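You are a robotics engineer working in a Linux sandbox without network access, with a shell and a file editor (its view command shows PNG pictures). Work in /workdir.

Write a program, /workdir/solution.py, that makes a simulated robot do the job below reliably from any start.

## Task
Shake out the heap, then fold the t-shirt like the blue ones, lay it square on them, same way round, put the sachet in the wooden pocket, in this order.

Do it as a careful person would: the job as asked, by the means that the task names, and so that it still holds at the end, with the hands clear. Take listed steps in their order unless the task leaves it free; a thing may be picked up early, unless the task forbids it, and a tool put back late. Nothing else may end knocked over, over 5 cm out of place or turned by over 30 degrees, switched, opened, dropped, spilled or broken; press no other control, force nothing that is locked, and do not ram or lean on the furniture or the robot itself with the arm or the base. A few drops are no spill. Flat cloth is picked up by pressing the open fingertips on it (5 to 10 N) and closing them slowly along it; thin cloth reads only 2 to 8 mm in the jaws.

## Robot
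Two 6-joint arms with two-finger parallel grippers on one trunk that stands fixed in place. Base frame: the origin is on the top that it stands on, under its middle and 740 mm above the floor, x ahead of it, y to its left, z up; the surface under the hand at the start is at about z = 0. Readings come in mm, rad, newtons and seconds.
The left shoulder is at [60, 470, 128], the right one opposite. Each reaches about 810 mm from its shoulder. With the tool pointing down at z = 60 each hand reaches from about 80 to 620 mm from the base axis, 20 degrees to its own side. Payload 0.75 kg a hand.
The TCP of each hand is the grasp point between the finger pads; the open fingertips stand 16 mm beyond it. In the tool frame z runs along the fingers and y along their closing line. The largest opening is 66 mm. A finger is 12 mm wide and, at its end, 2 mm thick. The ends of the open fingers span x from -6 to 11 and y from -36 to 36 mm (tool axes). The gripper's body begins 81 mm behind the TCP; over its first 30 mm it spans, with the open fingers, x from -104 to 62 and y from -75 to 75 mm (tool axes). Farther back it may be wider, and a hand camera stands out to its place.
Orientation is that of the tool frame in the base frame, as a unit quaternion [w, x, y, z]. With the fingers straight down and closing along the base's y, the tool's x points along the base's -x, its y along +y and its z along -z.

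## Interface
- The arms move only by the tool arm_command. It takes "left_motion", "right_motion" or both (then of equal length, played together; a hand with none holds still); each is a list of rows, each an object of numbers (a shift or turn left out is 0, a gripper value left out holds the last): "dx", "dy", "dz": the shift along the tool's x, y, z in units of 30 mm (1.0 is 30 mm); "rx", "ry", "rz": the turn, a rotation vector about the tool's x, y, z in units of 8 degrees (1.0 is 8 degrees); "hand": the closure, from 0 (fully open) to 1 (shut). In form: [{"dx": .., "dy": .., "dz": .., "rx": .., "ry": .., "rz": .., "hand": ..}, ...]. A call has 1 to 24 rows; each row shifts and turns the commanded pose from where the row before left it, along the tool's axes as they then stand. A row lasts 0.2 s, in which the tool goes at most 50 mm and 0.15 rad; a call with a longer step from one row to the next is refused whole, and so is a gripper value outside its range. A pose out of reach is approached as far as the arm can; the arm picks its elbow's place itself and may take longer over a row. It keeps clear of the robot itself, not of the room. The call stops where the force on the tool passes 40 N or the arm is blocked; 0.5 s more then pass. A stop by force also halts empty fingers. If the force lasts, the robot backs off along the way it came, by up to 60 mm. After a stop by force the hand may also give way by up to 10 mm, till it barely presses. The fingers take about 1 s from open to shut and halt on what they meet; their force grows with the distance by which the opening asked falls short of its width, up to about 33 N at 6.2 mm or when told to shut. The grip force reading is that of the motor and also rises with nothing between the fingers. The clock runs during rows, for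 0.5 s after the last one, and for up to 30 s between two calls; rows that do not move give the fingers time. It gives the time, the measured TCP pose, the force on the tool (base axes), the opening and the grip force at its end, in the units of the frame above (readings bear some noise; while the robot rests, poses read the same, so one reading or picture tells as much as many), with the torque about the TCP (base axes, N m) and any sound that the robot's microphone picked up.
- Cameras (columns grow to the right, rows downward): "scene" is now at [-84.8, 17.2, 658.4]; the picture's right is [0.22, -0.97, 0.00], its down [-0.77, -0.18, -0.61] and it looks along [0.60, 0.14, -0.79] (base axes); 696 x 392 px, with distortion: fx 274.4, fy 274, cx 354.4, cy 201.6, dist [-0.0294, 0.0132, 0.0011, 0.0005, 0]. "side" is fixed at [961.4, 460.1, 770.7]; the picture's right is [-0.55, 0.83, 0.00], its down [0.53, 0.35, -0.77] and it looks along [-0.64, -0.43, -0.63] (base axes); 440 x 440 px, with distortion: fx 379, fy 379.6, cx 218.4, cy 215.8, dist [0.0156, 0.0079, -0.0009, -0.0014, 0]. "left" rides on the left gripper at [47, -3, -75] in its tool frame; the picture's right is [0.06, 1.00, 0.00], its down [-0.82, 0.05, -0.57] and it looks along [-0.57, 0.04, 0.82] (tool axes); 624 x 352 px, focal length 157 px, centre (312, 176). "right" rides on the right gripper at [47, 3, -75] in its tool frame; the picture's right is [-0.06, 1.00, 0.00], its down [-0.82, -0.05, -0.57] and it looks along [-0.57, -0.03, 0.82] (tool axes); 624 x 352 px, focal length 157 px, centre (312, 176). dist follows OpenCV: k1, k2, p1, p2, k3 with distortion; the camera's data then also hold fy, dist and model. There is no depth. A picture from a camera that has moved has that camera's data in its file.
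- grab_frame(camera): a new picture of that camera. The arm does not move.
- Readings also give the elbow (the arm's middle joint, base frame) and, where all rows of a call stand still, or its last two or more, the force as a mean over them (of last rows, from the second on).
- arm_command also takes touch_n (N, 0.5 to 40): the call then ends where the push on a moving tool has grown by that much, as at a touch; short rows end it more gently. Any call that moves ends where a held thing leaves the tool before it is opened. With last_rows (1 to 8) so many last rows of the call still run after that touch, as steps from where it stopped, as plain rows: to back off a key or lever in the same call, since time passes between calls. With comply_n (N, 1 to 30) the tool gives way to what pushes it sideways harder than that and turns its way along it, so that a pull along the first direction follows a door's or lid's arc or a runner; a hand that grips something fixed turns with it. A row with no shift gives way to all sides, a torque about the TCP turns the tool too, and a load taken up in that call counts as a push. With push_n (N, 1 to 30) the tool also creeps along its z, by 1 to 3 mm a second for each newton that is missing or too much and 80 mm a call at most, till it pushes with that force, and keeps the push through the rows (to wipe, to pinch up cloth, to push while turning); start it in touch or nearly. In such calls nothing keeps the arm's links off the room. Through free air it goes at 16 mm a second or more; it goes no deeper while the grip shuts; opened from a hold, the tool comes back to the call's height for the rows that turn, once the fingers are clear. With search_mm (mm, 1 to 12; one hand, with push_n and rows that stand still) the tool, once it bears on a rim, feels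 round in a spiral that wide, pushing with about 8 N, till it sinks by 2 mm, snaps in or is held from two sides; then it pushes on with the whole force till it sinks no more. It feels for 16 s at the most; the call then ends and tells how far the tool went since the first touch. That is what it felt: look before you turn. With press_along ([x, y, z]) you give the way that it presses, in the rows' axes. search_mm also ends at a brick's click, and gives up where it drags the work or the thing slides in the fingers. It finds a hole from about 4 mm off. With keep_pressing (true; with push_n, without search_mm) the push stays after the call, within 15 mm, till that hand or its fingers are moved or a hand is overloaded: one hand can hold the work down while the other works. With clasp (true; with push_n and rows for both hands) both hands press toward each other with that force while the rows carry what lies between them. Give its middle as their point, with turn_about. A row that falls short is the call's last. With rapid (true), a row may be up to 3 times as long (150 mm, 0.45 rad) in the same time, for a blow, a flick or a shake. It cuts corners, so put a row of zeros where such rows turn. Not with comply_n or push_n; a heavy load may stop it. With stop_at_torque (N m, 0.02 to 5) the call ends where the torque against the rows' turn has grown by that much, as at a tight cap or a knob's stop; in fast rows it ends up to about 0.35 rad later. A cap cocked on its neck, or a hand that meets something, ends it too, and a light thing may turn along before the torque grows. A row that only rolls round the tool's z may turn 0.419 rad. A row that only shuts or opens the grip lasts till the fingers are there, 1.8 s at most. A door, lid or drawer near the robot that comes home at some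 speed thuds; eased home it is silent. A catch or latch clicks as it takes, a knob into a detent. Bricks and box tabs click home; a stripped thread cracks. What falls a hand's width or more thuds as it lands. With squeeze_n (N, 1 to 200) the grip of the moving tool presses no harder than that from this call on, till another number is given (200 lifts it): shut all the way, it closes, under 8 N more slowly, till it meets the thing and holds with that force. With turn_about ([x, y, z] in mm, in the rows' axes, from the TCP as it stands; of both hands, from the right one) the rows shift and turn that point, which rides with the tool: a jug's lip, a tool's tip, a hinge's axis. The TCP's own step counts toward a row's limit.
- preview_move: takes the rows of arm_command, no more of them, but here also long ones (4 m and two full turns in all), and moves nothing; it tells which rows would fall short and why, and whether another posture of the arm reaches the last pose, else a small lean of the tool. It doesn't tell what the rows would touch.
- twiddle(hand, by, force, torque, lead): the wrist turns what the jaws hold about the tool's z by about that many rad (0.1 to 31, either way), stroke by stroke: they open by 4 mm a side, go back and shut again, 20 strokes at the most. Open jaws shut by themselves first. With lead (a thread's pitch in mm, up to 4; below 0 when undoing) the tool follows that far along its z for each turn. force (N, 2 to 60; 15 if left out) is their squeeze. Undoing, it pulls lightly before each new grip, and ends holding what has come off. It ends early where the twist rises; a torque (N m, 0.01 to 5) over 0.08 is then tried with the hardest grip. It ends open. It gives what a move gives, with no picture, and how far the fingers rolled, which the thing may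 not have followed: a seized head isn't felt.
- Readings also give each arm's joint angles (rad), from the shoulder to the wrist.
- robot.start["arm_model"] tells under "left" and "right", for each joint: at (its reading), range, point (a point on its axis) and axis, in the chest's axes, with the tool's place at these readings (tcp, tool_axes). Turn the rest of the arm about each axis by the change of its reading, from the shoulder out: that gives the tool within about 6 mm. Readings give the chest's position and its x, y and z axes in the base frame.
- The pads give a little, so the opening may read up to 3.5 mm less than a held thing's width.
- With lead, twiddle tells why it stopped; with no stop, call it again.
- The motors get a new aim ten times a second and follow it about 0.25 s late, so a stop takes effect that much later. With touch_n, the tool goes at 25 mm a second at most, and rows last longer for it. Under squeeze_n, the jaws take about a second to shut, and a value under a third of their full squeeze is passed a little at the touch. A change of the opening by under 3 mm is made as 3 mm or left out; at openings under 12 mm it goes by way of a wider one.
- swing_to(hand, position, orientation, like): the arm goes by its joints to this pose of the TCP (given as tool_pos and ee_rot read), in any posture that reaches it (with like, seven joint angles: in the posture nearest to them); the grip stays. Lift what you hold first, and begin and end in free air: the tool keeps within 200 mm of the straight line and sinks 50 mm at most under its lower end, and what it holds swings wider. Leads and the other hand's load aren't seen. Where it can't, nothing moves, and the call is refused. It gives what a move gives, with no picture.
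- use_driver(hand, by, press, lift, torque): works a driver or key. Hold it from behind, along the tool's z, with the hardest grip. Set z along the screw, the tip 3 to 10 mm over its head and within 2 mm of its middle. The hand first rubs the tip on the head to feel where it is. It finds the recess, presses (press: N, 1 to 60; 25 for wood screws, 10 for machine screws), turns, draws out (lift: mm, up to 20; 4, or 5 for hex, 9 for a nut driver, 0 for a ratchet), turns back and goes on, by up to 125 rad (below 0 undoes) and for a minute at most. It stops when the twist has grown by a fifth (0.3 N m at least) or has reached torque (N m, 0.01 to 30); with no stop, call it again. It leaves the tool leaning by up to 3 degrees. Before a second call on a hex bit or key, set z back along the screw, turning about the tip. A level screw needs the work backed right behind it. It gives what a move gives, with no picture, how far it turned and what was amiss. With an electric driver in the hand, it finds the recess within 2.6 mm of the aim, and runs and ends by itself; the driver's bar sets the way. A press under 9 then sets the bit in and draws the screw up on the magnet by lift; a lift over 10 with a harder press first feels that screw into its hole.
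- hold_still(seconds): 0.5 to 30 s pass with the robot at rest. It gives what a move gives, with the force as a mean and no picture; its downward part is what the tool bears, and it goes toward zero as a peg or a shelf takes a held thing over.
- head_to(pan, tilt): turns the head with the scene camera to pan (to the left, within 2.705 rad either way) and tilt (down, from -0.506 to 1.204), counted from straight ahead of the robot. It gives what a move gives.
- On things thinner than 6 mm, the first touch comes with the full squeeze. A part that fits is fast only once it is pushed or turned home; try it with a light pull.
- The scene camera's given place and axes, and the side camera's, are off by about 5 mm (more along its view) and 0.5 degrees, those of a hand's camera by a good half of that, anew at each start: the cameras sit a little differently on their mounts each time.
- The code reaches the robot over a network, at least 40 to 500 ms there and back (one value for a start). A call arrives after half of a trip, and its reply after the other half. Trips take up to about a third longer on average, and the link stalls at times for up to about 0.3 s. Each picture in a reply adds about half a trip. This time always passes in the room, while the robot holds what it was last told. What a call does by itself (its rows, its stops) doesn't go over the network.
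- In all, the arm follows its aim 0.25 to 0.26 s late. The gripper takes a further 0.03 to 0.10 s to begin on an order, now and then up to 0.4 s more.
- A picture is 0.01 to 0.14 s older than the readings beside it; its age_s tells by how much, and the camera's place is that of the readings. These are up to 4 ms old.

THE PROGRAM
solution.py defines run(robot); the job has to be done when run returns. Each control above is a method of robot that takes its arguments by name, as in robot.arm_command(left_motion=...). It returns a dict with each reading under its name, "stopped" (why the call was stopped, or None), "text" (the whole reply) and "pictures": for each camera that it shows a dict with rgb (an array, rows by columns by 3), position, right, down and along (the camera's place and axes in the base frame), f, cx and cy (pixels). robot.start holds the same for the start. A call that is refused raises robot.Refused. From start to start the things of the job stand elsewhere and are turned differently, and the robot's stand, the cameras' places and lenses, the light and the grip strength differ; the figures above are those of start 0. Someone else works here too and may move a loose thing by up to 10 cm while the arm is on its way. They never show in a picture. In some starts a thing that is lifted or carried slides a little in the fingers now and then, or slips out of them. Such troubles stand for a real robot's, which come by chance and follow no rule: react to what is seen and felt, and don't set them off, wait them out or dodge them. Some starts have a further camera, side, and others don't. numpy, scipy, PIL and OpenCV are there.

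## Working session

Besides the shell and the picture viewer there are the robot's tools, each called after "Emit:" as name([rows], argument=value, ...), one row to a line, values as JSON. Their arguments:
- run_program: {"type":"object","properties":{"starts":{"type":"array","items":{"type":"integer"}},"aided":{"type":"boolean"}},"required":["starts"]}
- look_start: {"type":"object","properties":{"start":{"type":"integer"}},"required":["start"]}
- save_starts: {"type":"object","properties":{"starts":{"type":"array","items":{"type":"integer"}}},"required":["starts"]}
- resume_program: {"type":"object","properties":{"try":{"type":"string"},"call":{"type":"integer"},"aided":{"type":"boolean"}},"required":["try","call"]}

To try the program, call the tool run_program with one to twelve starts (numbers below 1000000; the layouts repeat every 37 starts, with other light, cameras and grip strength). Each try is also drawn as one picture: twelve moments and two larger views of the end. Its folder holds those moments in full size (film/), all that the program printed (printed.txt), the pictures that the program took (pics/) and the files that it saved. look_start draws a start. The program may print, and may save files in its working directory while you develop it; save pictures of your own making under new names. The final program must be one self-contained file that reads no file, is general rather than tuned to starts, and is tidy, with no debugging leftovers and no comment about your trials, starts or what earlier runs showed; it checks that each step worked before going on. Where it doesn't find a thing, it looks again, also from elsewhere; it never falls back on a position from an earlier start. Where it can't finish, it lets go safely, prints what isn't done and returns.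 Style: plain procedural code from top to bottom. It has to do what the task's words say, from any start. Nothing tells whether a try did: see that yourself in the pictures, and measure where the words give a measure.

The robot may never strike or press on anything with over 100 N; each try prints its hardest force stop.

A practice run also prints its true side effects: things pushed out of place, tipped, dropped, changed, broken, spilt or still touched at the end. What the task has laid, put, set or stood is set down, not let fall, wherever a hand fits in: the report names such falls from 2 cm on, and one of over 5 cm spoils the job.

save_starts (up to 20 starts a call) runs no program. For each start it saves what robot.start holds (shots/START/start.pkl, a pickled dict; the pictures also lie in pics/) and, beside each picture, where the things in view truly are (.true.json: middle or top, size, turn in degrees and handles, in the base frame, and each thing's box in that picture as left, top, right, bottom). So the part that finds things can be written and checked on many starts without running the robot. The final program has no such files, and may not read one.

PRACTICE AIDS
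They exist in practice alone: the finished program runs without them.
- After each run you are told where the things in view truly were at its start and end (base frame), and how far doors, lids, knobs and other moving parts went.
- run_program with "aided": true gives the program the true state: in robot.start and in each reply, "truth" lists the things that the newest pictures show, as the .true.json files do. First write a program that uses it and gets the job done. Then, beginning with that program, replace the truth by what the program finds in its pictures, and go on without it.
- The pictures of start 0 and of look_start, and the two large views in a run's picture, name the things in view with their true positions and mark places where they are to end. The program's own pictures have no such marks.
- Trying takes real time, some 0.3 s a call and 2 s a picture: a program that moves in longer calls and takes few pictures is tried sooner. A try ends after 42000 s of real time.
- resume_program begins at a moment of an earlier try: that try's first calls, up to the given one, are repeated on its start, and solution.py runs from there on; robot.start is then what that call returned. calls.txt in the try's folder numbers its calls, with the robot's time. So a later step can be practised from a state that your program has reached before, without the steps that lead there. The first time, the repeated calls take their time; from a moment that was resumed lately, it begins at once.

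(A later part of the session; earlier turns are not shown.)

```bash
cd /workdir; sed -n 421,800p src/c_steps.py; cat src/z_dev.py
```

```text
    hem = hem_middle(shirt, frame)
    drag = vec(np.clip(207 - place(hem, frame)[0], 0, 100), 0)
    pinched = pinch_edges(shirt, end_corners(shirt, frame, 1, SHOULDER_GRIP), 3.5, (24, 24), 3., 0.4, 1.85)
    start = {hand: to_frame(p, frame) for hand, p in pinched.items()}
    first, half = dict(S['aim']), (start['left'] - start['right'])[1] / 2 + STRETCH
    shoulders = (start['left'] + start['right']) / 2 + drag

    def arc(angles, hem):
        lower = vec(*place(hem, frame), frame[2] + heading(shoulders - hem))
        ways = {hand: [] for hand in HANDS}
        for hand, tilt in zip(HANDS, near_tilts(frame)):
            p0 = place(start[hand] + drag + (8, STRETCH * SIDE[hand]), frame) + S['offset'][hand]
            p1 = place(LANDING + (0, half * SIDE[hand]), lower) + usual_offset([hand])
            last = laying(hand, lower, SHOULDER_GRIP[2], tilt + 9, 22)
            for angle in angles:
                back, up = along(angle)
                R = tipped(blend(first[hand][1], last, (1 - back) / 2), frame[2] - 90 * SIDE[hand], 12 * up)
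                ways[hand].append(way(hand, p0 + (p1 - p0) * (1 - back) / 2, 14 + min(165 * up, PEEL_HEIGHT), R, None,
                                      30 if 0 < angle < 165 else 20))
        carry(ways)

    log('   hem', np.round(hem), 'drag', np.round(drag), start, half)  #dev
    arc((0, 25, 50, 75), hem + drag)
    shirt = find_shirt(picture('scene'))
    insist(shirt is None and 'the t-shirt has left its place')
    log('   hem now', np.round(hem_middle(shirt, frame))); peek('side')  #dev
    arc((95, 115, 135, 155, 170, 180), np.clip(hem_middle(shirt, frame), hem + drag - 40, hem + drag + 40))
    show('landed'); peek('side')  #dev
    let_go(HANDS, 24, {hand: 22 * along(frame[2] + (180 - SHOULDER_GRIP[2]) * SIDE[hand]) for hand in HANDS})


def fold_in_half(shirt, frame):
    """Gives the folded shirt's mask and frame."""
    for _ in range(3):
        frame = centred(shirt, vec(*GRID[shirt].mean(0), frame[2]), -185, 170)[0]
        note('strip', np.round(frame, 1), np.round(ends_at(shirt, frame, 0, 80)), [(u, *(round(reach_at(half_outline(shirt, frame, h), u - 210)) for h in HANDS)) for u in range(20, 400, 40)])  #dev
        try:
            fold_shoulders(shirt, frame)
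        except RuntimeError:
            mishap()  #dev
            put_back()
        shirt = look_at_shirt()
        packet = folded_frame(shirt, frame)[0]
        lengths = [np.ptp(ends_at(shirt, packet, v, 10)) for v in (-50, 50)]
        note('packet', np.round(lengths), np.round(ends_at(shirt, packet, 0, 70)))  #dev
        if all(-25 < length - PILE[0] < 55 for length in lengths):
            return shirt, packet
        insist(min(lengths) < 350 and 'the t-shirt is folded askew')
    raise RuntimeError('the shoulders do not stay on the hem')


def is_neat(frame):
    """Whether the folded shirt shows its front, fills its rectangle, and is about as wide as the pile."""
    cam, shirt = search('t-shirt', find_shirt)
    box = np.ptp(to_frame(outline(shirt), frame), axis=0)
    width = 2 * folded_frame(shirt, frame)[1][1]
    log('   neat', round(shirt.sum() * CELL ** 2 / box.prod(), 2), round(width), shows_print(cam, shirt))  #dev
    return shows_print(cam, shirt) and shirt.sum() * CELL ** 2 > 0.81 * box.prod() and -24 < width - PILE[1] < 15


# Moving the board

def work_place(board, shirt):
    """A free place for the board at which both hands reach the pile."""
    off_shirt, on_table = clearance(shirt), -clearance(S['table'])
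    rim = np.array([p for k in np.linspace(-1, 1, 8) for s in (-1, 1) for p in ((k, s), (s, k))])
    rim = rim * BOARD / 2 + (BOARD_MIDDLE, 0)
    spots = np.array([(x, y) for x in range(120, 330, 10) for y in range(100, 460, 10)], float)

    def lack(distances, least):
        return np.maximum(least - distances.min(1), 0)

    best = (np.inf,)
    for turn in range(-50, 11, 5):
        edge = spots[:, None] + place(rim, vec(0, 0, turn))
        grips = spots[:, None] + place([(40, FOLD_SPAN), (40, -FOLD_SPAN), (305, -FOLD_SPAN)], vec(0, 0, turn))
        cost = 6 * (lack(sample(off_shirt, edge), 35) + lack(sample(on_table, edge), -10)
                    + lack(distance('left', edge), 135) + lack(norm(edge, axis=-1), 80))
        cost += 3 * lack(distance('left', grips[:, :1]), 235)
        cost += np.maximum(distance('right', grips[:, 1:]) - (740, 710), 0).sum(1)
        cost += 0.04 * norm(spots - board[:2], axis=1) + 0.3 * abs(turn - board[2]) + 0.4 * abs(turn + 10)
        if cost.min() < best[0]:
            best = cost.min(), vec(*spots[cost.argmin()], turn)
    log('   work place', best)  #dev
    return best[1]


def is_at(board, goal, within):
    return norm(board[:2] - goal[:2]) < within and abs(board[2] - goal[2]) < 0.4 * within


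def past_the_foot(board):
    """The board's frame, moved away from the left arm's foot if it is too close to that."""
    foot = to_frame(SHOULDER['left'], board) - (BOARD_MIDDLE, 0)
    gap = np.clip(foot, -BOARD / 2, BOARD / 2) - foot
    return vec(*place(unit(gap) * max(135 - norm(gap), 0), board), board[2])


def slide_board(board, goal, within):
    """Take the board by the side wall of its pocket and slide it to goal."""
    wall = (-4, -61)
    p = place(wall, board) + usual_offset()
    R = leaning('left', [on_level(p, 10)], board[2])
    go({'left': [way('left', p, 150, R, closure(50), FAST), way('left', p, 52, R)]})
    seen = match_board(hand_picture('left'), board, -1)
    log('   board', np.round(board, 1), 'by hand', seen if seen is None else np.round(seen, 1))  #dev
    if seen is None:
        doubt('board', board)
        seen = board + on_level(usual_offset(), 0)
    off = np.clip(lag('left'), -8, 8)
    p = place(wall, seen) - 0.6 * off[:2]
    R = leaning('left', [on_level(p, 10)], seen[2])
    go({'left': [point(p, 36, R), point(p, 14 - off[2], R, None, 15)]})
    S['squeeze'] = 40
    set_fingers(['left'], 1., 5)
    show('wall', ['left'])  #dev
    insist(not 3 < opening('left') < 13 and 'the fingers have missed the pocket')
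    shift, z, target = aim('left')[:2] - place(wall, board), aim('left')[2] + 6, goal
    for _ in range(3):
        stations = [*map(past_the_foot, np.linspace(S['board'], target, 2 + int(norm(target - S['board']) / 34))[1:-1]),
                    target]
        go({'left': [way('left', place(wall, at) + shift, z, rotation((0, 0, np.radians(at[2] - board[2]))) @ R)
                     for at in stations]}, 18, 0.05)
        S['board'] = target
        found = find_board(picture('scene'), goal)
        log('   at', found, 'goal', goal)  #dev
        if found is None or is_at(found, goal, 0.6 * within):
            break
        target = target + np.clip(goal - found, (-25, -25, -12), (25, 25, 12))


def bring_board(goal, within):
    for tries_left in range(4, -1, -1):
        board = look_at_board()
        note('board', np.round(board, 1), 'goal', np.round(goal, 1))  #dev
        if is_at(board, goal, within):
            return board
        insist(not tries_left and 'the board does not go to its place')
        with suppress(RuntimeError):
            slide_board(board, goal, within)
        S['squeeze'] = 200
        let_go(['left'], 26)


# Laying the folded shirt on the pile

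def lead_fold(frame, level, grips, *stations):
    """Lead the held fold through stations: how far ahead of and above its place on a shirt at frame, and the pace."""
    turn = rotation((0, 0, np.radians(frame[2])))
    carry({hand: [way(hand, place(grip + (u, 0), frame), level + z, turn @ R, None, pace) for u, z, pace in stations]
           for hand, (grip, R) in grips.items()})
    log('   lag', {h: np.round(lag(h)) for h in HANDS}, 'w', [opening(h) for h in HANDS], 'T', round((force('right') - force('left'))[1] / 2, 1))  #dev


def pinch_fold(frame):
    """Pinch all layers at the last fold, clear of the sides. Gives the shirt's frame, half its size, and the grips."""
    misses = dict.fromkeys(HANDS, 0)
    for least in 3.4, 3.4, 2.7, 0:
        S['offset'] = {hand: usual_offset([hand]) for hand in HANDS}
        shirt = search('t-shirt', lambda cam: find_shirt(cam, 20))[1]
        frame, half = folded_frame(shirt, frame)
        ahead, targets, tilts = along(frame[2]), {}, vec(*FOLD_TILTS)
        for hand in HANDS:
            side = reach_at(half_outline(shirt, frame, hand), half[0] - FOLD_BITE)
            v = max(min(side - FOLD_BITE, FOLD_SPAN) - 9 * misses[hand], 40)
            u = ends_at(shirt, frame, v * SIDE[hand], 5)[1] - FOLD_BITE
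            targets[hand] = spot(frame, hand, u, v), ahead, -outward(frame, hand), [(ahead, FOLD_BITE)]
            tilts[0] += 0.4 * (FOLD_SPAN - v)
            log('   span', hand, round(v))  #dev
        try:
            return frame, half, pinch_edges(shirt, targets, 8., tilts, 6., thick=least, tries=1)
        except RuntimeError as trouble:
            mishap()  #dev
            misses = {hand: count + (not holds(hand)) for hand, count in misses.items()}
            put_back()
            insist(not least and trouble)


def lift_by_fold(frame):
    """Lift the shirt by its last fold. Gives the hands' poses in the shirt's frame, and the way down.

    The way down leads from where the shirt hangs over its collar's place to where it lies drawn out.
    """
    frame, half, pinched = pinch_fold(frame)
    log('   half', np.round(half), 'frame', np.round(frame, 1), 'grips', {h: np.round(to_frame(p, frame)) for h, p in pinched.items()}); peek('side')  #dev
    shift = np.mean([measured(hand)[0][:2] - pinched[hand] for hand in HANDS], 0)
    frame = frame + on_level(shift, 0)
    grips = {hand: (to_frame(measured(hand)[0], frame) + (0, STRETCH * SIDE[hand]),
                    rotation((0, 0, -np.radians(frame[2]))) @ S['aim'][hand][1]) for hand in HANDS}
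    long = 2 * half[0] - FOLD_BITE + 8
    lead_fold(frame, 0, grips, (-4, 35, 20), (-25, 90, 28), (-65, 150, 30), (-110, long, 30),
              (-125, PILE_TOP + long + 25, 30))
    peek('side')  #dev
    return grips, [(-long - 22, long + 22, 30), (-long - 5, long - 12, 20), (45 - long, long - 45, 28),
                   (105 - long, long - 95, 28), (-45, 55, 28), (-12, 30, 20), (0, 18, 12)]


def make_room(frame):
    """Move the folded shirt to the right, out of the board's way. Gives its new frame."""
    goal = vec(290, -70, 0)
    grips, down = lift_by_fold(frame)
    lead_fold(goal, 0, grips, *down, (0, 14, 10))
    let_go(HANDS, 28, dict.fromkeys(HANDS, vec(18, 0)))
    return goal


def lay_on_pile(pile, frame):
    """Lift the folded shirt by its fold, set its collar on the pile's near end and draw it out over the pile."""
    goal = pile + on_level(usual_offset(), 0)
    grips, down = lift_by_fold(frame)
    for tries_left in (2, 1, 0):
        log('   hang pile', np.round(pile, 1), 'goal', np.round(goal, 1))  #dev
        lead_fold(goal, PILE_TOP, grips, down[0])
        peek('side')  #dev
        lead_fold(goal, PILE_TOP, grips, *down[1:])
        off = off_pile(picture('scene'), pile)
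        show('set'); log('   off', np.round(off)); peek('side')  #dev
        laid, goal = goal, vec(*place(-off, goal), goal[2])
        if not tries_left or (off[0] < 7 and abs(off[1]) < 9):
            break
        lead_fold(laid, PILE_TOP, grips, *down[4:1:-1], np.add(down[0], (22, 0, 0)))
    lead_fold(goal, PILE_TOP, grips, (0, 14, 10))
    peek('scene')  #dev
    let_go(HANDS, 28, dict.fromkeys(HANDS, 18 * along(pile[2])))


def lies_square(pile, roughest):
    """Whether the shirt is smooth and has the pile's edges and size; its near and right faces add to its outline."""
    cam, shirt = search('t-shirt', lambda cam: find_laid_shirt(cam, pile))
    sides = [side_line(half_outline(shirt, pile, hand), -60, 85) @ (1, u) for hand in HANDS for u in (-60, 85)]
    off = np.r_[np.abs(ends_at(shirt, pile, 0, 70)) - PILE[0] / 2, np.array(sides) - PILE[1] / 2]
    note('on pile: near far left left right right', np.round(off), 'rough', round(roughness(cam, pile), 2))  #dev
    peek('side')  #dev
    off -= (9, 0, 0, 0, 8, 5)
    larger = off[[0, 2, 3]] + off[[1, 4, 5]]
    return np.abs(off).max() < 22 and -33 < larger.min() and larger.max() < 27 and roughness(cam, pile) < roughest


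def fold_onto_pile(may_refold):
    """Gives whether the shirt has come to lie square on the pile."""
    shirt, frame = shake_out()
    shirt = fold_in_sides(shirt, frame)
    shirt, frame = fold_in_half(shirt, frame)
    insist(may_refold and not is_neat(frame) and 'the t-shirt is not folded neatly')
    if frame[1] > 10:
        frame, shirt = make_room(frame), look_at_shirt()
    S['home'] = look_at_board()
    board = bring_board(work_place(S['home'], shirt), 22)
    pile = search('pile', lambda cam: find_pile(cam, board))[1]
    lay_on_pile(pile, frame)
    return lies_square(pile, 0.65 if may_refold else 0.9)


def return_board():
    if S['home'] is not None:
        bring_board(S['home'], 14)
        S['home'] = None


# The sachet

def take_sachet(hand, sachet, level):
    """Grip the sachet across its width. Gives how high the fingertips are over what it lies on."""
    head = max(sachet[2] + vec(-180, 0, 180), key=lambda a: along(a) @ along(0.6 * bearing(hand, sachet)))
    p = sachet[:2] + 22 * along(head)
    R = leaning(hand, [on_level(p, 0), on_level(p, 60)], head)
    go({hand: [way(hand, p, 150, R, 0., FAST), way(hand, p, level + 62, R)]})
    seen = find_sachet(hand_picture(hand), around(sachet, 140))
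    log('   sachet', np.round(sachet), 'by hand', seen if seen is None else np.round(seen))  #dev
    if seen is None:
        doubt('sachet', sachet)
        seen = sachet + on_level(usual_offset(), 0)
    R = leaning(hand, [on_level(seen, 0), on_level(seen, 60)], head + (seen[2] - head + 90) % 180 - 90)
    go({hand: [point(seen, level + 34, R)]})
    off = np.clip(lag(hand), -9, 9)
    go({hand: [point(seen[:2] - off[:2], level + 7 - off[2], R)]}, 16)
    S['squeeze'] = 9
    set_fingers([hand], 1., 2)
    show('sachet', [hand])  #dev
    insist(not 15 < opening(hand) < 50 and 'the fingers have missed the sachet')
    return measured(hand)[0][2] - level


def set_down(hand, p, R, z):
    """Lower the held sachet till it touches, which is when the fingertips are at about z, and let go."""
    carry({hand: [way(hand, p, z + 12, R)]}, 14)
    play(route({hand: [way(hand, p, z - lag(hand)[2] - 8, R)]}, 3), touch_n=5)
    show('set down', [hand])  #dev
    set_fingers([hand], closure(opening(hand) + 12), 3)
    go({hand: [raised(hand, aim(hand)[2] + 35, 20), raised(hand, 160, FAST), parked(hand)]})


def hand_across(height):
    """Carry the sachet low over the table to where the left hand reaches it."""
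    z, middle = aim('right')[2] + 16, vec(265, 15)
    carry({'right': [raised('right', z, 15), way('right', middle, z, facing(0))]}, 36)
    set_down('right', middle, facing(0), height)


def put_in_pocket(board, height):
    """Carry the sachet in from the side, just over the rim, and lower it where the hand's camera sees the pocket."""
    R, z = leaning('left', [on_level(board, 10)], board[2] - 90), height + 41

    def beside(v, level, pace=None):
        return way('left', place((-5, v), board), level, R, None, pace)

    carry({'left': [raised('left', z - 20, 15), beside(-230, z - 8), beside(-165, z)]}, 36)
    high = z - np.clip(lag('left')[2], -12, 0)
    carry({'left': [beside(-140, high, 15), beside(40, high)]}, 36)
    seen = match_board(hand_picture('left'), board, 1)
    log('   pocket', np.round(board, 1), 'by hand', seen if seen is None else np.round(seen, 1))  #dev
    expected = board + on_level(usual_offset(), 0)
    if seen is None or norm(seen[:2] - expected[:2]) > 20:
        seen = expected
    R = leaning('left', [on_level(seen, 10)], seen[2] - 90)
    carry({'left': [way('left', seen, z - 4, R)]}, 20)
    set_down('left', seen[:2] - np.clip(lag('left')[:2], -8, 8), R, POCKET_FLOOR + height)


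def stow_sachet():
    for moves_left in range(7, -1, -1):
        board = look_at_board()
        sachet = search('sachet', lambda cam: find_sachet(cam, grown(S['table'], 10)))[1]
        u, v = to_frame(sachet, board) - (8, 4)     # it is higher in the pocket, and so seems farther off
        note('sachet', np.round(sachet), 'in pocket frame', round(u), round(v))  #dev
        if abs(u) < 17 and abs(v) < 23:
            return
        insist(not moves_left and 'the sachet does not get into the pocket')
        hand = 'left' if distance('left', sachet) < 570 else 'right'
        height = 0
        try:
            height = take_sachet(hand, sachet, BOARD_TOP if abs(u) < 52 and abs(v) < BOARD[1] / 2 else 0)
            if hand == 'left':
                put_in_pocket(board, height)
            else:
                hand_across(height)
        except RuntimeError:
            mishap()  #dev
            if holds(hand):
                play(route({hand: [way(hand, aim(hand), height + 2, S['aim'][hand][1])]}, 7))
            let_go([hand], FULL_OPENING)


# The job

def run(robot):
    S.update(robot=robot, reading=robot.start, view=None, board=None, home=None, squeeze=200, pinched={},
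             adrift=set(), doubts=[],
             told=dict.fromkeys(HANDS, 200), closed=dict.fromkeys(HANDS, 0.),
             offset={hand: vec(0, 0) for hand in HANDS}, offsets={hand: [] for hand in HANDS})
    S['aim'] = {hand: measured(hand) for hand in HANDS}
    todo = ['fold the t-shirt and lay it on the pile', 'put the sachet in the pocket']
    try:
        park(HANDS)
        S['table'] = search('table', find_table)[1]
        look_at_board()
        for tries_left in (3, 2, 1, 0):
            try:
                if not fold_onto_pile(tries_left > 1):
                    insist(tries_left and 'the t-shirt does not lie square')
                    print('Not done: the t-shirt is on the pile, but its edges are not square with it.')
                break
            except RuntimeError as trouble:
                mishap()  #dev
                put_down()
                return_board()
                insist(not tries_left and trouble)
        todo[0] = 'slide the board back to its place'
        return_board()
        del todo[0]
        stow_sachet()
    except (RuntimeError, robot.Refused) as trouble:
        mishap()  #dev
        S['aim'] = {hand: measured(hand) for hand in HANDS}
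        put_down()
        print(f'Not done: {"; ".join(todo)}. Reason: {trouble}.')


# ---- development harness
import traceback
def log(*a):
    with open('log.txt','a') as f: print(*a,file=f)
def truth(name):
    for t in S.get('truth') or []:
        if t['name']==name: return t
def note(*a):
    t=truth('yellow t-shirt'); log('==',S['reading']['time_s'],*a)
    if t: log('      truth',{k:v for k,v in t.items() if k not in('name','box')})
    if a[0] in('board','sachet') or 'pile' in a[0]: log('      ',[{k:v for k,v in t.items() if k in('centre','top','yaw','tilt')} for t in S.get('truth') or [] if t['name'] in('wooden pocket','folded blue t-shirt','sachet')])
def show(tag,hands=HANDS):
    r=S['reading']; s=f"[{tag}] t={r['time_s']}"
    for h in hands: s+=f"\n    {h[0]} tip={np.round(measured(h)[0],1)} err={np.round(lag(h),1)} F={r[h+'_force']} w={r[h+'_gripper_width']} g={r[h+'_grip_force']}"
    log(s)
def mishap(): log('   MISHAP',traceback.format_exc().strip().splitlines()[-1]); show('mishap')
def picture(camera):
    r=S['robot'].grab_frame(camera=camera)
    if camera=='scene' and 'truth' in r: S['truth']=r['truth']
    return r['pictures'][camera]
def peek(*cams):
    for c in cams:
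        try: picture(c)
        except Exception: pass
    t=truth('yellow t-shirt')
    if 'scene' in cams and t: log('      truth',{k:v for k,v in t.items() if k not in('name','box')})
import contextlib
@contextlib.contextmanager
def suppress(e):
    try: yield
    except e: mishap()
class TimeUp(Exception): pass
_play=play
def play(paths,**o):
    if S['reading']['time_s']>S.get('cap',CAP): raise TimeUp
    return _play(paths,**o)
DROP=None; FLIP=0; STOP=0
_shake,_sp,_lc,_ls=shake,shows_print,lay_crosswise,lies_square
def shake(n):
    S['shakes']=S.get('shakes',0)+1
    if DROP and S['shakes']==DROP[0]: set_fingers([DROP[1]],0.6); log('forced drop'); raise RuntimeError('dropped')
    _shake(n)
def shows_print(cam,shirt): return True if FLIP and not S.get('flipped') else _sp(cam,shirt)
def lay_crosswise(*a): S['flipped']=1; return _lc(*a)
def lies_square(*a):
    r=_ls(*a)
    if DROP or FLIP or STOP: S['cap']=0
    if REDO and not S.get('redone'): S['redone']=1; log('forced redo'); return False
    return r
REDO=0; REFOLD=0
_in,_fs=is_neat,fold_in_sides
def is_neat(*a):
    r=_in(*a)
    if REFOLD and not S.get('redone'): S['redone']=1; log('forced refold'); return False
    return r
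def fold_in_sides(*a):
    if S.get('redone') and REDO: S['cap']=0
    return _fs(*a)
_run=run
def run(robot):
    S['truth']=robot.start.get('truth'); t=truth('linen board')
    if t:
        L=min(LAY,key=lambda s:np.hypot(LAY[s][0]-t['centre'][0],LAY[s][1]-t['centre'][1])); globals().update(VAR.get(L,{})); log('layout',L,VAR.get(L))
    try: _run(robot); log('end',S['reading']['time_s'])
    except Exception: log(traceback.format_exc())
LAY={0: [430.0, 389.0], 1: [390.0, 378.0], 2: [362.0, 382.0], 3: [398.0, 306.0], 4: [390.0, 335.0], 5: [521.0, 327.0], 6: [340.0, 332.0], 7: [446.0, 345.0], 8: [475.0, 417.0], 9: [381.0, 461.0], 10: [445.0, 367.0], 11: [350.0, 351.0], 12: [352.0, 303.0], 13: [479.0, 438.0], 14: [393.0, 304.0], 15: [398.0, 337.0], 16: [359.0, 315.0], 17: [386.0, 348.0], 18: [506.0, 386.0], 19: [415.0, 345.0], 20: [465.0, 420.0], 21: [333.0, 342.0], 22: [432.0, 388.0], 23: [361.0, 385.0], 24: [339.0, 331.0], 25: [391.0, 446.0], 26: [469.0, 281.0], 27: [503.0, 453.0], 28: [487.0, 424.0], 29: [444.0, 427.0], 30: [627.0, 325.0], 31: [400.0, 372.0], 32: [416.0, 384.0], 33: [345.0, 322.0], 34: [356.0, 302.0], 35: [359.0, 483.0], 36: [378.0, 336.0]}
```

```bash
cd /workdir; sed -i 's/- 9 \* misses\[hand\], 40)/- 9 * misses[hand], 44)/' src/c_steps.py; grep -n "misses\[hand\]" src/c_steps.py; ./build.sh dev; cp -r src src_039
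```

```text
585:            v = max(min(side - FOLD_BITE, FOLD_SPAN) - 9 * misses[hand], 44)
1695 /workdir/solution.py
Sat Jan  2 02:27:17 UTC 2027
```

Emit:
run_program(starts=[166,167,168,169,170,171,172,173,174,175,176,177], aided=true)

```text
start 166: the program ran to its end; ended at 326 s after 174 calls; force stops 0; side effects: none; picture: runs/039_start166/film.png
truly, at the start (base frame, mm): yellow t-shirt middle [448.0, 146.0, 32.0], its own corners (two of the hem, then the upper outer ends) [[527.0, 152.0, 1.0], [455.0, 142.0, 1.0], [397.0, 243.0, 1.0], [504.0, 70.0, 1.0]], the middle of its top edge [364.0, 167.0, 5.0], 21% lying open; sachet middle [521.0, -369.0, 11.0], turned -62.0 degrees; wooden pocket top [377.0, 396.0, 8.0], turned 85.0 degrees; linen board middle [506.0, 386.0, 13.0], turned 85.0 degrees; folded blue t-shirt middle [554.0, 380.0, 39.0], turned 86.0 degrees; folded blue t-shirt middle [552.0, 388.0, 18.0], turned 85.0 degrees
truly, at the end (base frame, mm): yellow t-shirt middle [548.0, 373.0, 64.0], its own corners (two of the hem, then the upper outer ends) [[457.0, 312.0, 68.0], [475.0, 430.0, 66.0], [522.0, 317.0, 78.0], [530.0, 406.0, 63.0]], the middle of its top edge [439.0, 374.0, 51.0], 27% lying open; sachet middle [378.0, 394.0, 19.0], turned -96.0 degrees; wooden pocket top [376.0, 401.0, 8.0], turned 84.0 degrees; linen board middle [504.0, 387.0, 13.0], turned 84.0 degrees; folded blue t-shirt middle [552.0, 379.0, 39.0], turned 85.0 degrees; folded blue t-shirt middle [551.0, 389.0, 18.0], turned 83.0 degrees

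start 167: the program ran to its end; ended at 246 s after 155 calls; force stops 0; side effects: none; picture: runs/039_start167/film.png
truly, at the start (base frame, mm): yellow t-shirt middle [435.0, 59.0, 32.0], its own corners (two of the hem, then the upper outer ends) [[513.0, 51.0, 1.0], [441.0, 55.0, 1.0], [402.0, 165.0, 1.0], [476.0, -25.0, 1.0]], the middle of its top edge [355.0, 95.0, 5.0], 21% lying open; sachet middle [473.0, -426.0, 11.0], turned -128.0 degrees; wooden pocket top [288.0, 363.0, 8.0], turned 82.0 degrees; folded blue t-shirt middle [463.0, 336.0, 39.0], turned 83.0 degrees; linen board middle [415.0, 345.0, 13.0], turned 82.0 degrees; folded blue t-shirt middle [462.0, 347.0, 18.0], turned 81.0 degrees
truly, at the end (base frame, mm): yellow t-shirt middle [469.0, 347.0, 63.0], its own corners (two of the hem, then the upper outer ends) [[363.0, 312.0, 53.0], [400.0, 378.0, 60.0], [441.0, 295.0, 75.0], [454.0, 388.0, 71.0]], the middle of its top edge [357.0, 363.0, 51.0], 27% lying open; sachet middle [290.0, 362.0, 19.0], turned 86.0 degrees; wooden pocket top [286.0, 363.0, 8.0], turned 85.0 degrees; linen board middle [415.0, 351.0, 13.0], turned 85.0 degrees; folded blue t-shirt middle [463.0, 344.0, 39.0], turned 85.0 degrees; folded blue t-shirt middle [462.0, 353.0, 18.0], turned 84.0 degrees

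start 168: the program ran to its end; ended at 333 s after 186 calls; force stops 0; side effects: none; picture: runs/039_start168/film.png
truly, at the start (base frame, mm): yellow t-shirt middle [466.0, 116.0, 32.0], its own corners (two of the hem, then the upper outer ends) [[540.0, 143.0, 1.0], [473.0, 115.0, 1.0], [391.0, 197.0, 1.0], [540.0, 58.0, 1.0]], the middle of its top edge [379.0, 115.0, 5.0], 20% lying open; sachet middle [488.0, -344.0, 11.0], turned 108.0 degrees; wooden pocket top [342.0, 379.0, 8.0], turned 109.0 degrees; linen board middle [464.0, 420.0, 13.0], turned 109.0 degrees; folded blue t-shirt middle [511.0, 433.0, 39.0], turned 109.0 degrees; folded blue t-shirt middle [507.0, 435.0, 18.0], turned 108.0 degrees
truly, at the end (base frame, mm): yellow t-shirt middle [279.0, -42.0, 17.0], its own corners (two of the hem, then the upper outer ends) [[210.0, -48.0, 8.0], [198.0, -24.0, 14.0], [265.0, -64.0, 28.0], [293.0, -9.0, 12.0]], the middle of its top edge [168.0, -1.0, 16.0], 25% lying open; sachet middle [488.0, -344.0, 11.0], turned 108.0 degrees; wooden pocket top [342.0, 379.0, 8.0], turned 109.0 degrees; linen board middle [464.0, 420.0, 13.0], turned 109.0 degrees; folded blue t-shirt middle [511.0, 433.0, 39.0], turned 109.0 degrees; folded blue t-shirt middle [507.0, 435.0, 18.0], turned 108.0 degrees

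start 169: the program ran to its end; ended at 223 s after 147 calls; force stops 0; side effects: none; picture: runs/039_start169/film.png
truly, at the start (base frame, mm): yellow t-shirt middle [336.0, 45.0, 32.0], its own corners (two of the hem, then the upper outer ends) [[415.0, 46.0, 1.0], [342.0, 41.0, 1.0], [290.0, 145.0, 1.0], [387.0, -34.0, 1.0]], the middle of its top edge [253.0, 71.0, 5.0], 21% lying open; sachet middle [361.0, -446.0, 11.0], turned -25.0 degrees; wooden pocket top [212.0, 385.0, 8.0], turned 70.0 degrees; folded blue t-shirt middle [378.0, 323.0, 39.0], turned 71.0 degrees; folded blue t-shirt middle [380.0, 328.0, 18.0], turned 70.0 degrees; linen board middle [333.0, 342.0, 13.0], turned 70.0 degrees
truly, at the end (base frame, mm): yellow t-shirt middle [368.0, 315.0, 63.0], its own corners (two of the hem, then the upper outer ends) [[271.0, 305.0, 55.0], [316.0, 360.0, 62.0], [309.0, 283.0, 74.0], [344.0, 352.0, 59.0]], the middle of its top edge [266.0, 368.0, 50.0], 28% lying open; sachet middle [201.0, 387.0, 19.0], turned -115.0 degrees; wooden pocket top [205.0, 387.0, 8.0], turned 67.0 degrees; linen board middle [323.0, 337.0, 13.0], turned 67.0 degrees; folded blue t-shirt middle [367.0, 316.0, 39.0], turned 68.0 degrees; folded blue t-shirt middle [369.0, 318.0, 18.0], turned 67.0 degrees

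start 170: the program ran to its end; ended at 270 s after 155 calls; force stops 0; side effects: none; picture: runs/039_start170/film.png
truly, at the start (base frame, mm): yellow t-shirt middle [425.0, 73.0, 32.0], its own corners (two of the hem, then the upper outer ends) [[501.0, 95.0, 1.0], [432.0, 71.0, 1.0], [356.0, 159.0, 1.0], [495.0, 10.0, 1.0]], the middle of its top edge [338.0, 77.0, 5.0], 20% lying open; sachet middle [461.0, -371.0, 11.0], turned 63.0 degrees; wooden pocket top [306.0, 363.0, 8.0], turned 101.0 degrees; linen board middle [432.0, 388.0, 13.0], turned 101.0 degrees; folded blue t-shirt middle [480.0, 395.0, 39.0], turned 102.0 degrees; folded blue t-shirt middle [476.0, 394.0, 18.0], turned 101.0 degrees
truly, at the end (base frame, mm): yellow t-shirt middle [480.0, 388.0, 62.0], its own corners (two of the hem, then the upper outer ends) [[384.0, 264.0, 56.0], [392.0, 409.0, 62.0], [474.0, 334.0, 66.0], [444.0, 411.0, 55.0]], the middle of its top edge [371.0, 374.0, 51.0], 29% lying open; sachet middle [309.0, 359.0, 19.0], turned -81.0 degrees; wooden pocket top [305.0, 362.0, 8.0], turned 98.0 degrees; linen board middle [432.0, 380.0, 13.0], turned 98.0 degrees; folded blue t-shirt middle [481.0, 384.0, 39.0], turned 99.0 degrees; folded blue t-shirt middle [476.0, 383.0, 18.0], turned 98.0 degrees

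start 171: the program ran to its end; ended at 255 s after 173 calls; force stops 0; side effects: none; picture: runs/039_start171/film.png
truly, at the start (base frame, mm): yellow t-shirt middle [288.0, 73.0, 32.0], its own corners (two of the hem, then the upper outer ends) [[366.0, 84.0, 1.0], [295.0, 70.0, 1.0], [230.0, 166.0, 1.0], [349.0, 1.0, 1.0]], the middle of its top edge [202.0, 88.0, 5.0], 21% lying open; sachet middle [414.0, -360.0, 11.0], turned -22.0 degrees; wooden pocket top [232.0, 380.0, 8.0], turned 93.0 degrees; folded blue t-shirt middle [410.0, 385.0, 39.0], turned 93.0 degrees; folded blue t-shirt middle [405.0, 388.0, 18.0], turned 92.0 degrees; linen board middle [361.0, 385.0, 13.0], turned 93.0 degrees
truly, at the end (base frame, mm): yellow t-shirt middle [416.0, 383.0, 61.0], its own corners (two of the hem, then the upper outer ends) [[337.0, 344.0, 60.0], [350.0, 401.0, 58.0], [365.0, 350.0, 67.0], [371.0, 394.0, 59.0]], the middle of its top edge [298.0, 404.0, 50.0], 31% lying open; sachet middle [238.0, 376.0, 19.0], turned -89.0 degrees; wooden pocket top [235.0, 383.0, 8.0], turned 90.0 degrees; linen board middle [364.0, 383.0, 13.0], turned 90.0 degrees; folded blue t-shirt middle [412.0, 381.0, 39.0], turned 91.0 degrees; folded blue t-shirt middle [410.0, 385.0, 18.0], turned 89.0 degrees

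start 172: the program ran to its end; ended at 244 s after 157 calls; force stops 0; side effects: none; picture: runs/039_start172/film.png
truly, at the start (base frame, mm): yellow t-shirt middle [260.0, 7.0, 32.0], its own corners (two of the hem, then the upper outer ends) [[339.0, 0.0, 1.0], [266.0, 3.0, 1.0], [225.0, 112.0, 1.0], [303.0, -77.0, 1.0]], the middle of its top edge [180.0, 42.0, 5.0], 21% lying open; sachet middle [381.0, -456.0, 11.0], turned 12.0 degrees; wooden pocket top [213.0, 359.0, 8.0], turned 77.0 degrees; folded blue t-shirt middle [385.0, 318.0, 39.0], turned 78.0 degrees; folded blue t-shirt middle [386.0, 327.0, 18.0], turned 77.0 degrees; linen board middle [339.0, 331.0, 13.0], turned 77.0 degrees
truly, at the end (base frame, mm): yellow t-shirt middle [385.0, 308.0, 62.0], its own corners (two of the hem, then the upper outer ends) [[294.0, 272.0, 53.0], [322.0, 358.0, 55.0], [326.0, 265.0, 73.0], [355.0, 361.0, 58.0]], the middle of its top edge [269.0, 323.0, 50.0], 27% lying open; sachet middle [210.0, 350.0, 19.0], turned -103.0 degrees; wooden pocket top [212.0, 359.0, 8.0], turned 75.0 degrees; linen board middle [337.0, 327.0, 13.0], turned 75.0 degrees; folded blue t-shirt middle [383.0, 312.0, 39.0], turned 76.0 degrees; folded blue t-shirt middle [384.0, 320.0, 18.0], turned 75.0 degrees

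start 173: the program ran to its end; ended at 231 s after 156 calls; force stops 0; side effects: none; picture: runs/039_start173/film.png
truly, at the start (base frame, mm): yellow t-shirt middle [460.0, 150.0, 32.0], its own corners (two of the hem, then the upper outer ends) [[538.0, 164.0, 1.0], [467.0, 148.0, 1.0], [400.0, 243.0, 1.0], [523.0, 80.0, 1.0]], the middle of its top edge [374.0, 164.0, 5.0], 20% lying open; sachet middle [410.0, -287.0, 11.0], turned -138.0 degrees; wooden pocket top [263.0, 443.0, 8.0], turned 91.0 degrees; folded blue t-shirt middle [440.0, 444.0, 39.0], turned 92.0 degrees; linen board middle [392.0, 446.0, 13.0], turned 91.0 degrees; folded blue t-shirt middle [436.0, 448.0, 18.0], turned 91.0 degrees
truly, at the end (base frame, mm): yellow t-shirt middle [448.0, 450.0, 62.0], its own corners (two of the hem, then the upper outer ends) [[364.0, 425.0, 55.0], [359.0, 474.0, 59.0], [451.0, 394.0, 62.0], [415.0, 490.0, 58.0]], the middle of its top edge [330.0, 431.0, 51.0], 27% lying open; sachet middle [261.0, 441.0, 19.0], turned 90.0 degrees; wooden pocket top [260.0, 444.0, 8.0], turned 92.0 degrees; linen board middle [389.0, 449.0, 13.0], turned 92.0 degrees; folded blue t-shirt middle [438.0, 448.0, 39.0], turned 93.0 degrees; folded blue t-shirt middle [433.0, 451.0, 18.0], turned 91.0 degrees

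start 174: the program ran to its end; ended at 291 s after 147 calls; force stops 0; side effects: none; picture: runs/039_start174/film.png
truly, at the start (base frame, mm): yellow t-shirt middle [380.0, -37.0, 32.0], its own corners (two of the hem, then the upper outer ends) [[459.0, -40.0, 1.0], [387.0, -41.0, 1.0], [340.0, 66.0, 1.0], [428.0, -119.0, 1.0]], the middle of its top edge [299.0, -7.0, 5.0], 21% lying open; sachet middle [478.0, -470.0, 11.0], turned 25.0 degrees; wooden pocket top [343.0, 308.0, 8.0], turned 78.0 degrees; folded blue t-shirt middle [515.0, 268.0, 39.0], turned 78.0 degrees; linen board middle [469.0, 281.0, 13.0], turned 78.0 degrees; folded blue t-shirt middle [516.0, 277.0, 18.0], turned 77.0 degrees
truly, at the end (base frame, mm): yellow t-shirt middle [514.0, 262.0, 62.0], its own corners (two of the hem, then the upper outer ends) [[421.0, 241.0, 60.0], [442.0, 323.0, 56.0], [480.0, 213.0, 70.0], [489.0, 292.0, 54.0]], the middle of its top edge [402.0, 283.0, 53.0], 29% lying open; sachet middle [340.0, 294.0, 19.0], turned -102.0 degrees; wooden pocket top [340.0, 308.0, 8.0], turned 77.0 degrees; linen board middle [466.0, 279.0, 13.0], turned 77.0 degrees; folded blue t-shirt middle [513.0, 266.0, 39.0], turned 78.0 degrees; folded blue t-shirt middle [513.0, 275.0, 18.0], turned 76.0 degrees

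start 175: the program ran to its end; ended at 285 s after 160 calls; force stops 0; side effects: none; picture: runs/039_start175/film.png
truly, at the start (base frame, mm): yellow t-shirt middle [493.0, 126.0, 32.0], its own corners (two of the hem, then the upper outer ends) [[572.0, 134.0, 1.0], [500.0, 122.0, 1.0], [440.0, 222.0, 1.0], [552.0, 51.0, 1.0]], the middle of its top edge [409.0, 144.0, 5.0], 20% lying open; sachet middle [568.0, -315.0, 11.0], turned 67.0 degrees; wooden pocket top [378.0, 421.0, 8.0], turned 104.0 degrees; linen board middle [503.0, 453.0, 13.0], turned 104.0 degrees; folded blue t-shirt middle [550.0, 462.0, 39.0], turned 105.0 degrees; folded blue t-shirt middle [546.0, 461.0, 18.0], turned 104.0 degrees
truly, at the end (base frame, mm): yellow t-shirt middle [541.0, 462.0, 63.0], its own corners (two of the hem, then the upper outer ends) [[468.0, 410.0, 66.0], [457.0, 469.0, 58.0], [507.0, 412.0, 69.0], [486.0, 456.0, 54.0]], the middle of its top edge [436.0, 443.0, 51.0], 28% lying open; sachet middle [370.0, 418.0, 19.0], turned -76.0 degrees; wooden pocket top [369.0, 423.0, 8.0], turned 103.0 degrees; linen board middle [495.0, 452.0, 13.0], turned 103.0 degrees; folded blue t-shirt middle [543.0, 461.0, 39.0], turned 104.0 degrees; folded blue t-shirt middle [539.0, 460.0, 18.0], turned 103.0 degrees

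start 176: the program ran to its end; ended at 255 s after 174 calls; force stops 0; side effects: none; picture: runs/039_start176/film.png
truly, at the start (base frame, mm): yellow t-shirt middle [532.0, 142.0, 32.0], its own corners (two of the hem, then the upper outer ends) [[607.0, 167.0, 1.0], [539.0, 140.0, 1.0], [458.0, 225.0, 1.0], [604.0, 82.0, 1.0]], the middle of its top edge [445.0, 142.0, 5.0], 21% lying open; sachet middle [498.0, -326.0, 11.0], turned 111.0 degrees; wooden pocket top [359.0, 442.0, 8.0], turned 82.0 degrees; linen board middle [487.0, 424.0, 13.0], turned 82.0 degrees; folded blue t-shirt middle [535.0, 415.0, 39.0], turned 83.0 degrees; folded blue t-shirt middle [534.0, 426.0, 18.0], turned 81.0 degrees
truly, at the end (base frame, mm): yellow t-shirt middle [544.0, 409.0, 66.0], its own corners (two of the hem, then the upper outer ends) [[464.0, 370.0, 59.0], [482.0, 460.0, 60.0], [522.0, 377.0, 70.0], [540.0, 434.0, 63.0]], the middle of its top edge [424.0, 423.0, 51.0], 26% lying open; sachet middle [351.0, 438.0, 19.0], turned 84.0 degrees; wooden pocket top [356.0, 444.0, 8.0], turned 80.0 degrees; linen board middle [483.0, 423.0, 13.0], turned 80.0 degrees; folded blue t-shirt middle [530.0, 412.0, 39.0], turned 81.0 degrees; folded blue t-shirt middle [530.0, 424.0, 18.0], turned 80.0 degrees

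start 177: the program ran to its end; ended at 219 s after 146 calls; force stops 0; side effects: none; picture: runs/039_start177/film.png
truly, at the start (base frame, mm): yellow t-shirt middle [393.0, 113.0, 32.0], its own corners (two of the hem, then the upper outer ends) [[467.0, 86.0, 1.0], [397.0, 107.0, 1.0], [386.0, 223.0, 1.0], [413.0, 20.0, 1.0]], the middle of its top edge [324.0, 167.0, 5.0], 21% lying open; sachet middle [474.0, -340.0, 11.0], turned 41.0 degrees; wooden pocket top [315.0, 431.0, 8.0], turned 88.0 degrees; folded blue t-shirt middle [493.0, 423.0, 39.0], turned 89.0 degrees; linen board middle [444.0, 427.0, 13.0], turned 88.0 degrees; folded blue t-shirt middle [491.0, 429.0, 18.0], turned 88.0 degrees
truly, at the end (base frame, mm): yellow t-shirt middle [492.0, 416.0, 65.0], its own corners (two of the hem, then the upper outer ends) [[429.0, 389.0, 62.0], [409.0, 460.0, 62.0], [456.0, 372.0, 83.0], [483.0, 443.0, 54.0]], the middle of its top edge [376.0, 437.0, 51.0], 28% lying open; sachet middle [309.0, 427.0, 19.0], turned -92.0 degrees; wooden pocket top [309.0, 429.0, 8.0], turned 86.0 degrees; linen board middle [437.0, 420.0, 13.0], turned 86.0 degrees; folded blue t-shirt middle [486.0, 415.0, 39.0], turned 87.0 degrees; folded blue t-shirt middle [484.0, 422.0, 18.0], turned 86.0 degrees
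```

```bash
cd /workdir/runs; for d in 039_start*; do echo "## $d"; grep -E "MISHAP|MISSED|STOPPED|on pile|   off |packet|neat|span |shake out|^end|not found|TimeUp" $d/log.txt | grep -v "hem span" | cut -c1-170; done
```

```text
## 039_start166
== 3.5 shake out [None] hem inf area 32108.0 print False
== 39.3 shake out [None, 'spread'] hem 1.6 area 108048.0 print False
== 72.3 shake out [None, 'spread', 'hem'] hem 2.4 area 143044.0 print False
== 102.6 shake out [None, 'spread', 'hem', 'hem'] hem 3.7 area 133392.0 print False
== 184.2 packet [224. 234.] [-121.  121.]
   neat 0.87 185 True
   span left 50
   span right 52
   off [-3. -2.]
== 239.3 on pile: near far left left right right [ 14.  -3.   3. -11.   6. -12.] rough 0.29
   STOPPED 274.6 stopped in row 8 (right hand): the force on the tool changed by as much as was asked; the commanded pose now lies on the row's line, as far along as the 
   MISHAP RuntimeError: the fingers have missed the sachet
   STOPPED 318.9 stopped in row 6 (left hand): the force on the tool changed by as much as was asked; the commanded pose now lies on the row's line, as far along as the t
end 324.5
## 039_start167
== 3.0 shake out [None] hem 20.9 area 30908.0 print False
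== 32.1 shake out [None, 'spread'] hem 1.9 area 104076.0 print True
== 56.6 shake out [None, 'spread', 'hem'] hem 2.9 area 143492.0 print False
== 135.3 packet [226. 232.] [-117.  117.]
   neat 0.9 182 True
   span left 53
   span right 53
   off [-10.  -6.]
== 174.2 on pile: near far left left right right [ 5. -2.  2. -7.  4. -6.] rough 0.24
   STOPPED 202.7 stopped in row 8 (right hand): the force on the tool changed by as much as was asked; the commanded pose now lies on the row's line, as far along as the 
   MISHAP RuntimeError: the fingers have missed the sachet
   STOPPED 240.4 stopped in row 7 (left hand): the force on the tool changed by as much as was asked; the commanded pose now lies on the row's line, as far along as the t
end 245.2
## 039_start168
== 3.0 shake out [None] hem 11.6 area 30088.0 print False
== 35.1 shake out [None, 'spread'] hem 2.1 area 107860.0 print True
== 60.2 shake out [None, 'spread', 'hem'] hem 3.1 area 137752.0 print False
== 85.2 shake out [None, 'spread', 'hem', 'hem'] hem 2.8 area 128980.0 print False
== 108.6 shake out [None, 'spread', 'hem', 'hem', 'spread'] hem 1.5 area 99700.0 print False
   MISSED ['right']
   MISSED ['right']
== 149.9 shake out [None, 'spread', 'hem', 'hem', 'spread', 'hem'] hem 5.8 area 138204.0 print False
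== 172.7 shake out [None, 'spread', 'hem', 'hem', 'spread', 'hem', 'spread'] hem 1.2 area 103420.0 print False
== 202.6 shake out [None, 'spread', 'hem', 'hem', 'spread', 'hem', 'spread', 'hem'] hem 4.7 area 134676.0 print False
== 230.2 shake out [None, 'spread', 'hem', 'hem', 'spread', 'hem', 'spread', 'hem', 'spread'] hem 2.5 area 102584.0 print False
== 260.3 shake out [None, 'spread', 'hem', 'hem', 'spread', 'hem', 'spread', 'hem', 'spread', 'hem'] hem 2.7 area 138880.0 print False
== 331.5 packet [225. 221.] [-118.  118.]
   neat 0.85 176 True
    if S['reading']['time_s']>S.get('cap',CAP): raise TimeUp
<run_path>.TimeUp
## 039_start169
== 3.1 shake out [None] hem 18.8 area 31256.0 print False
== 32.5 shake out [None, 'spread'] hem 2.1 area 110008.0 print True
== 60.2 shake out [None, 'spread', 'hem'] hem 2.7 area 149204.0 print False
== 128.6 packet [232. 236.] [-118.  118.]
   neat 0.91 172 True
   span left 53
   span right 54
   off [-10.  -3.]
== 169.7 on pile: near far left left right right [11. -3.  6. -4.  8.  3.] rough 0.21
   STOPPED 194.3 stopped in row 8 (right hand): the force on the tool changed by as much as was asked; the commanded pose now lies on the row's line, as far along as the 
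   STOPPED 218.1 stopped in row 7 (left hand): the force on the tool changed by as much as was asked; the commanded pose now lies on the row's line, as far along as the t
end 222.9
## 039_start170
== 3.6 shake out [None] hem 9.5 area 31224.0 print False
== 36.7 shake out [None, 'spread'] hem 1.9 area 105360.0 print True
== 65.1 shake out [None, 'spread', 'hem'] hem 2.4 area 146128.0 print False
   MISSED ['right']
== 151.3 packet [229. 226.] [-118.  118.]
   neat 0.9 179 True
   span left 53
   span right 47
   off [-12.  -5.]
== 204.1 on pile: near far left left right right [  6. -13.   2.   0.  17. -13.] rough 0.38
   STOPPED 237.3 stopped in row 9 (right hand): the force on the tool changed by as much as was asked; the commanded pose now lies on the row's line, as far along as the 
   STOPPED 263.7 stopped in row 7 (left hand): the force on the tool changed by as much as was asked; the commanded pose now lies on the row's line, as far along as the t
end 268.7
## 039_start171
== 3.1 shake out [None] hem 12.6 area 30180.0 print False
== 27.2 shake out [None, 'spread'] hem 1.4 area 104564.0 print True
== 55.9 shake out [None, 'spread', 'hem'] hem 3.1 area 151496.0 print False
   MISSED ['right']
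   MISSED ['right']
== 142.9 packet [236. 240.] [-126.  126.]
   neat 0.86 191 True
   span left 60
   span right 60
   off [1. 5.]
== 186.1 on pile: near far left left right right [16.  1. 16.  5. -1.  7.] rough 0.2
   STOPPED 209.7 stopped in row 8 (right hand): the held thing left the tool; the commanded pose is now the measured one []
   MISHAP RuntimeError: stopped in row 8 (right hand): the held thing left the tool; the commanded pose is now the measured one
   STOPPED 227.6 stopped in row 6 (right hand): the force on the tool changed by as much as was asked; the commanded pose now lies on the row's line, as far along as the 
   STOPPED 249.9 stopped in row 6 (left hand): the force on the tool changed by as much as was asked; the commanded pose now lies on the row's line, as far along as the t
end 254.5
## 039_start172
== 3.0 shake out [None] hem 12.6 area 30180.0 print False
== 37.5 shake out [None, 'spread'] hem 1.6 area 104584.0 print False
== 66.9 shake out [None, 'spread', 'hem'] hem 3.6 area 147556.0 print False
   MISSED ['left']
== 147.7 packet [230. 222.] [-117.  117.]
   neat 0.89 178 True
   span left 46
   span right 46
   off [-16.  -6.]
== 186.4 on pile: near far left left right right [ 12.   9.  -7.  -6.  10. -14.] rough 0.37
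   STOPPED 214.4 stopped in row 9 (right hand): the force on the tool changed by as much as was asked; the commanded pose now lies on the row's line, as far along as the 
   STOPPED 238.8 stopped in row 7 (left hand): the force on the tool changed by as much as was asked; the commanded pose now lies on the row's line, as far along as the t
end 243.8
## 039_start173
== 3.4 shake out [None] hem 9.2 area 32284.0 print False
== 33.7 shake out [None, 'spread'] hem 1.7 area 108100.0 print False
== 62.7 shake out [None, 'spread', 'hem'] hem 2.6 area 146304.0 print False
== 129.9 packet [232. 230.] [-117.  117.]
   neat 0.91 179 True
   span left 57
   span right 58
   off [-16. -10.]
   off [-2. -0.]
== 176.6 on pile: near far left left right right [  6.   7. -12.  -1.   1. -17.] rough 0.56
   STOPPED 203.3 stopped in row 9 (right hand): the force on the tool changed by as much as was asked; the commanded pose now lies on the row's line, as far along as the 
   STOPPED 225.9 stopped in row 5 (left hand): the force on the tool changed by as much as was asked; the commanded pose now lies on the row's line, as far along as the t
end 230.5
## 039_start174
== 3.5 shake out [None] hem 11.1 area 29880.0 print False
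== 39.9 shake out [None, 'spread'] hem 1.9 area 109152.0 print True
== 71.0 shake out [None, 'spread', 'hem'] hem 2.4 area 148248.0 print False
== 158.2 packet [232. 230.] [-117.  117.]
   neat 0.91 192 True
   span left 60
   span right 60
   off [-8. -4.]
== 217.1 on pile: near far left left right right [10. -7.  4. -3. 13. -5.] rough 0.42
   STOPPED 253.3 stopped in row 7 (right hand): the force on the tool changed by as much as was asked; the commanded pose now lies on the row's line, as far along as the 
   STOPPED 283.5 stopped in row 8 (left hand): the force on the tool changed by as much as was asked; the commanded pose now lies on the row's line, as far along as the t
end 289.5
## 039_start175
== 3.9 shake out [None] hem 9.7 area 31752.0 print False
== 38.7 shake out [None, 'spread'] hem 2.0 area 107004.0 print False
== 70.5 shake out [None, 'spread', 'hem'] hem 3.4 area 144540.0 print False
   MISSED ['left']
== 160.1 packet [232. 230.] [-122.  122.]
   neat 0.9 177 True
   span left 52
   span right 54
   off [ -5. -12.]
   off [-1. -2.]
== 217.7 on pile: near far left left right right [  5.  -6.   3.  -6.  13. -13.] rough 0.47
   STOPPED 251.2 stopped in row 9 (right hand): the force on the tool changed by as much as was asked; the commanded pose now lies on the row's line, as far along as the 
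   STOPPED 278.1 stopped in row 5 (left hand): the force on the tool changed by as much as was asked; the commanded pose now lies on the row's line, as far along as the t
end 283.4
## 039_start176
== 3.1 shake out [None] hem 11.0 area 32300.0 print False
   MISSED ['left']
== 34.3 shake out [None, 'nearer'] hem 10.6 area 37732.0 print False
== 57.3 shake out [None, 'nearer', 'spread'] hem 2.0 area 89696.0 print True
   MISSED ['right']
== 88.9 shake out [None, 'nearer', 'spread', 'hem'] hem 3.7 area 142040.0 print False
== 157.0 packet [226. 230.] [-124.  124.]
   neat 0.84 179 True
   span left 51
   span right 54
   off [-10.   6.]
== 199.8 on pile: near far left left right right [  9.   5.   9. -11. -13.   1.] rough 0.44
   STOPPED 226.9 stopped in row 5 (right hand): the force on the tool changed by as much as was asked; the commanded pose now lies on the row's line, as far along as the 
   STOPPED 249.6 stopped in row 5 (left hand): the force on the tool changed by as much as was asked; the commanded pose now lies on the row's line, as far along as the t
end 254.7
## 039_start177
== 3.4 shake out [None] hem inf area 30080.0 print False
== 29.3 shake out [None, 'spread'] hem 1.4 area 110764.0 print True
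== 53.1 shake out [None, 'spread', 'hem'] hem 3.0 area 144984.0 print False
== 122.6 packet [243. 238.] [-122.  122.]
   neat 0.91 185 True
   span left 57
   span right 54
   off [ 5. -0.]
== 162.0 on pile: near far left left right right [ 9.  1. 12.  0.  5.  7.] rough 0.33
   STOPPED 189.4 stopped in row 8 (right hand): the force on the tool changed by as much as was asked; the commanded pose now lies on the row's line, as far along as the 
   STOPPED 213.3 stopped in row 7 (left hand): the force on the tool changed by as much as was asked; the commanded pose now lies on the row's line, as far along as the t
end 218.1
```

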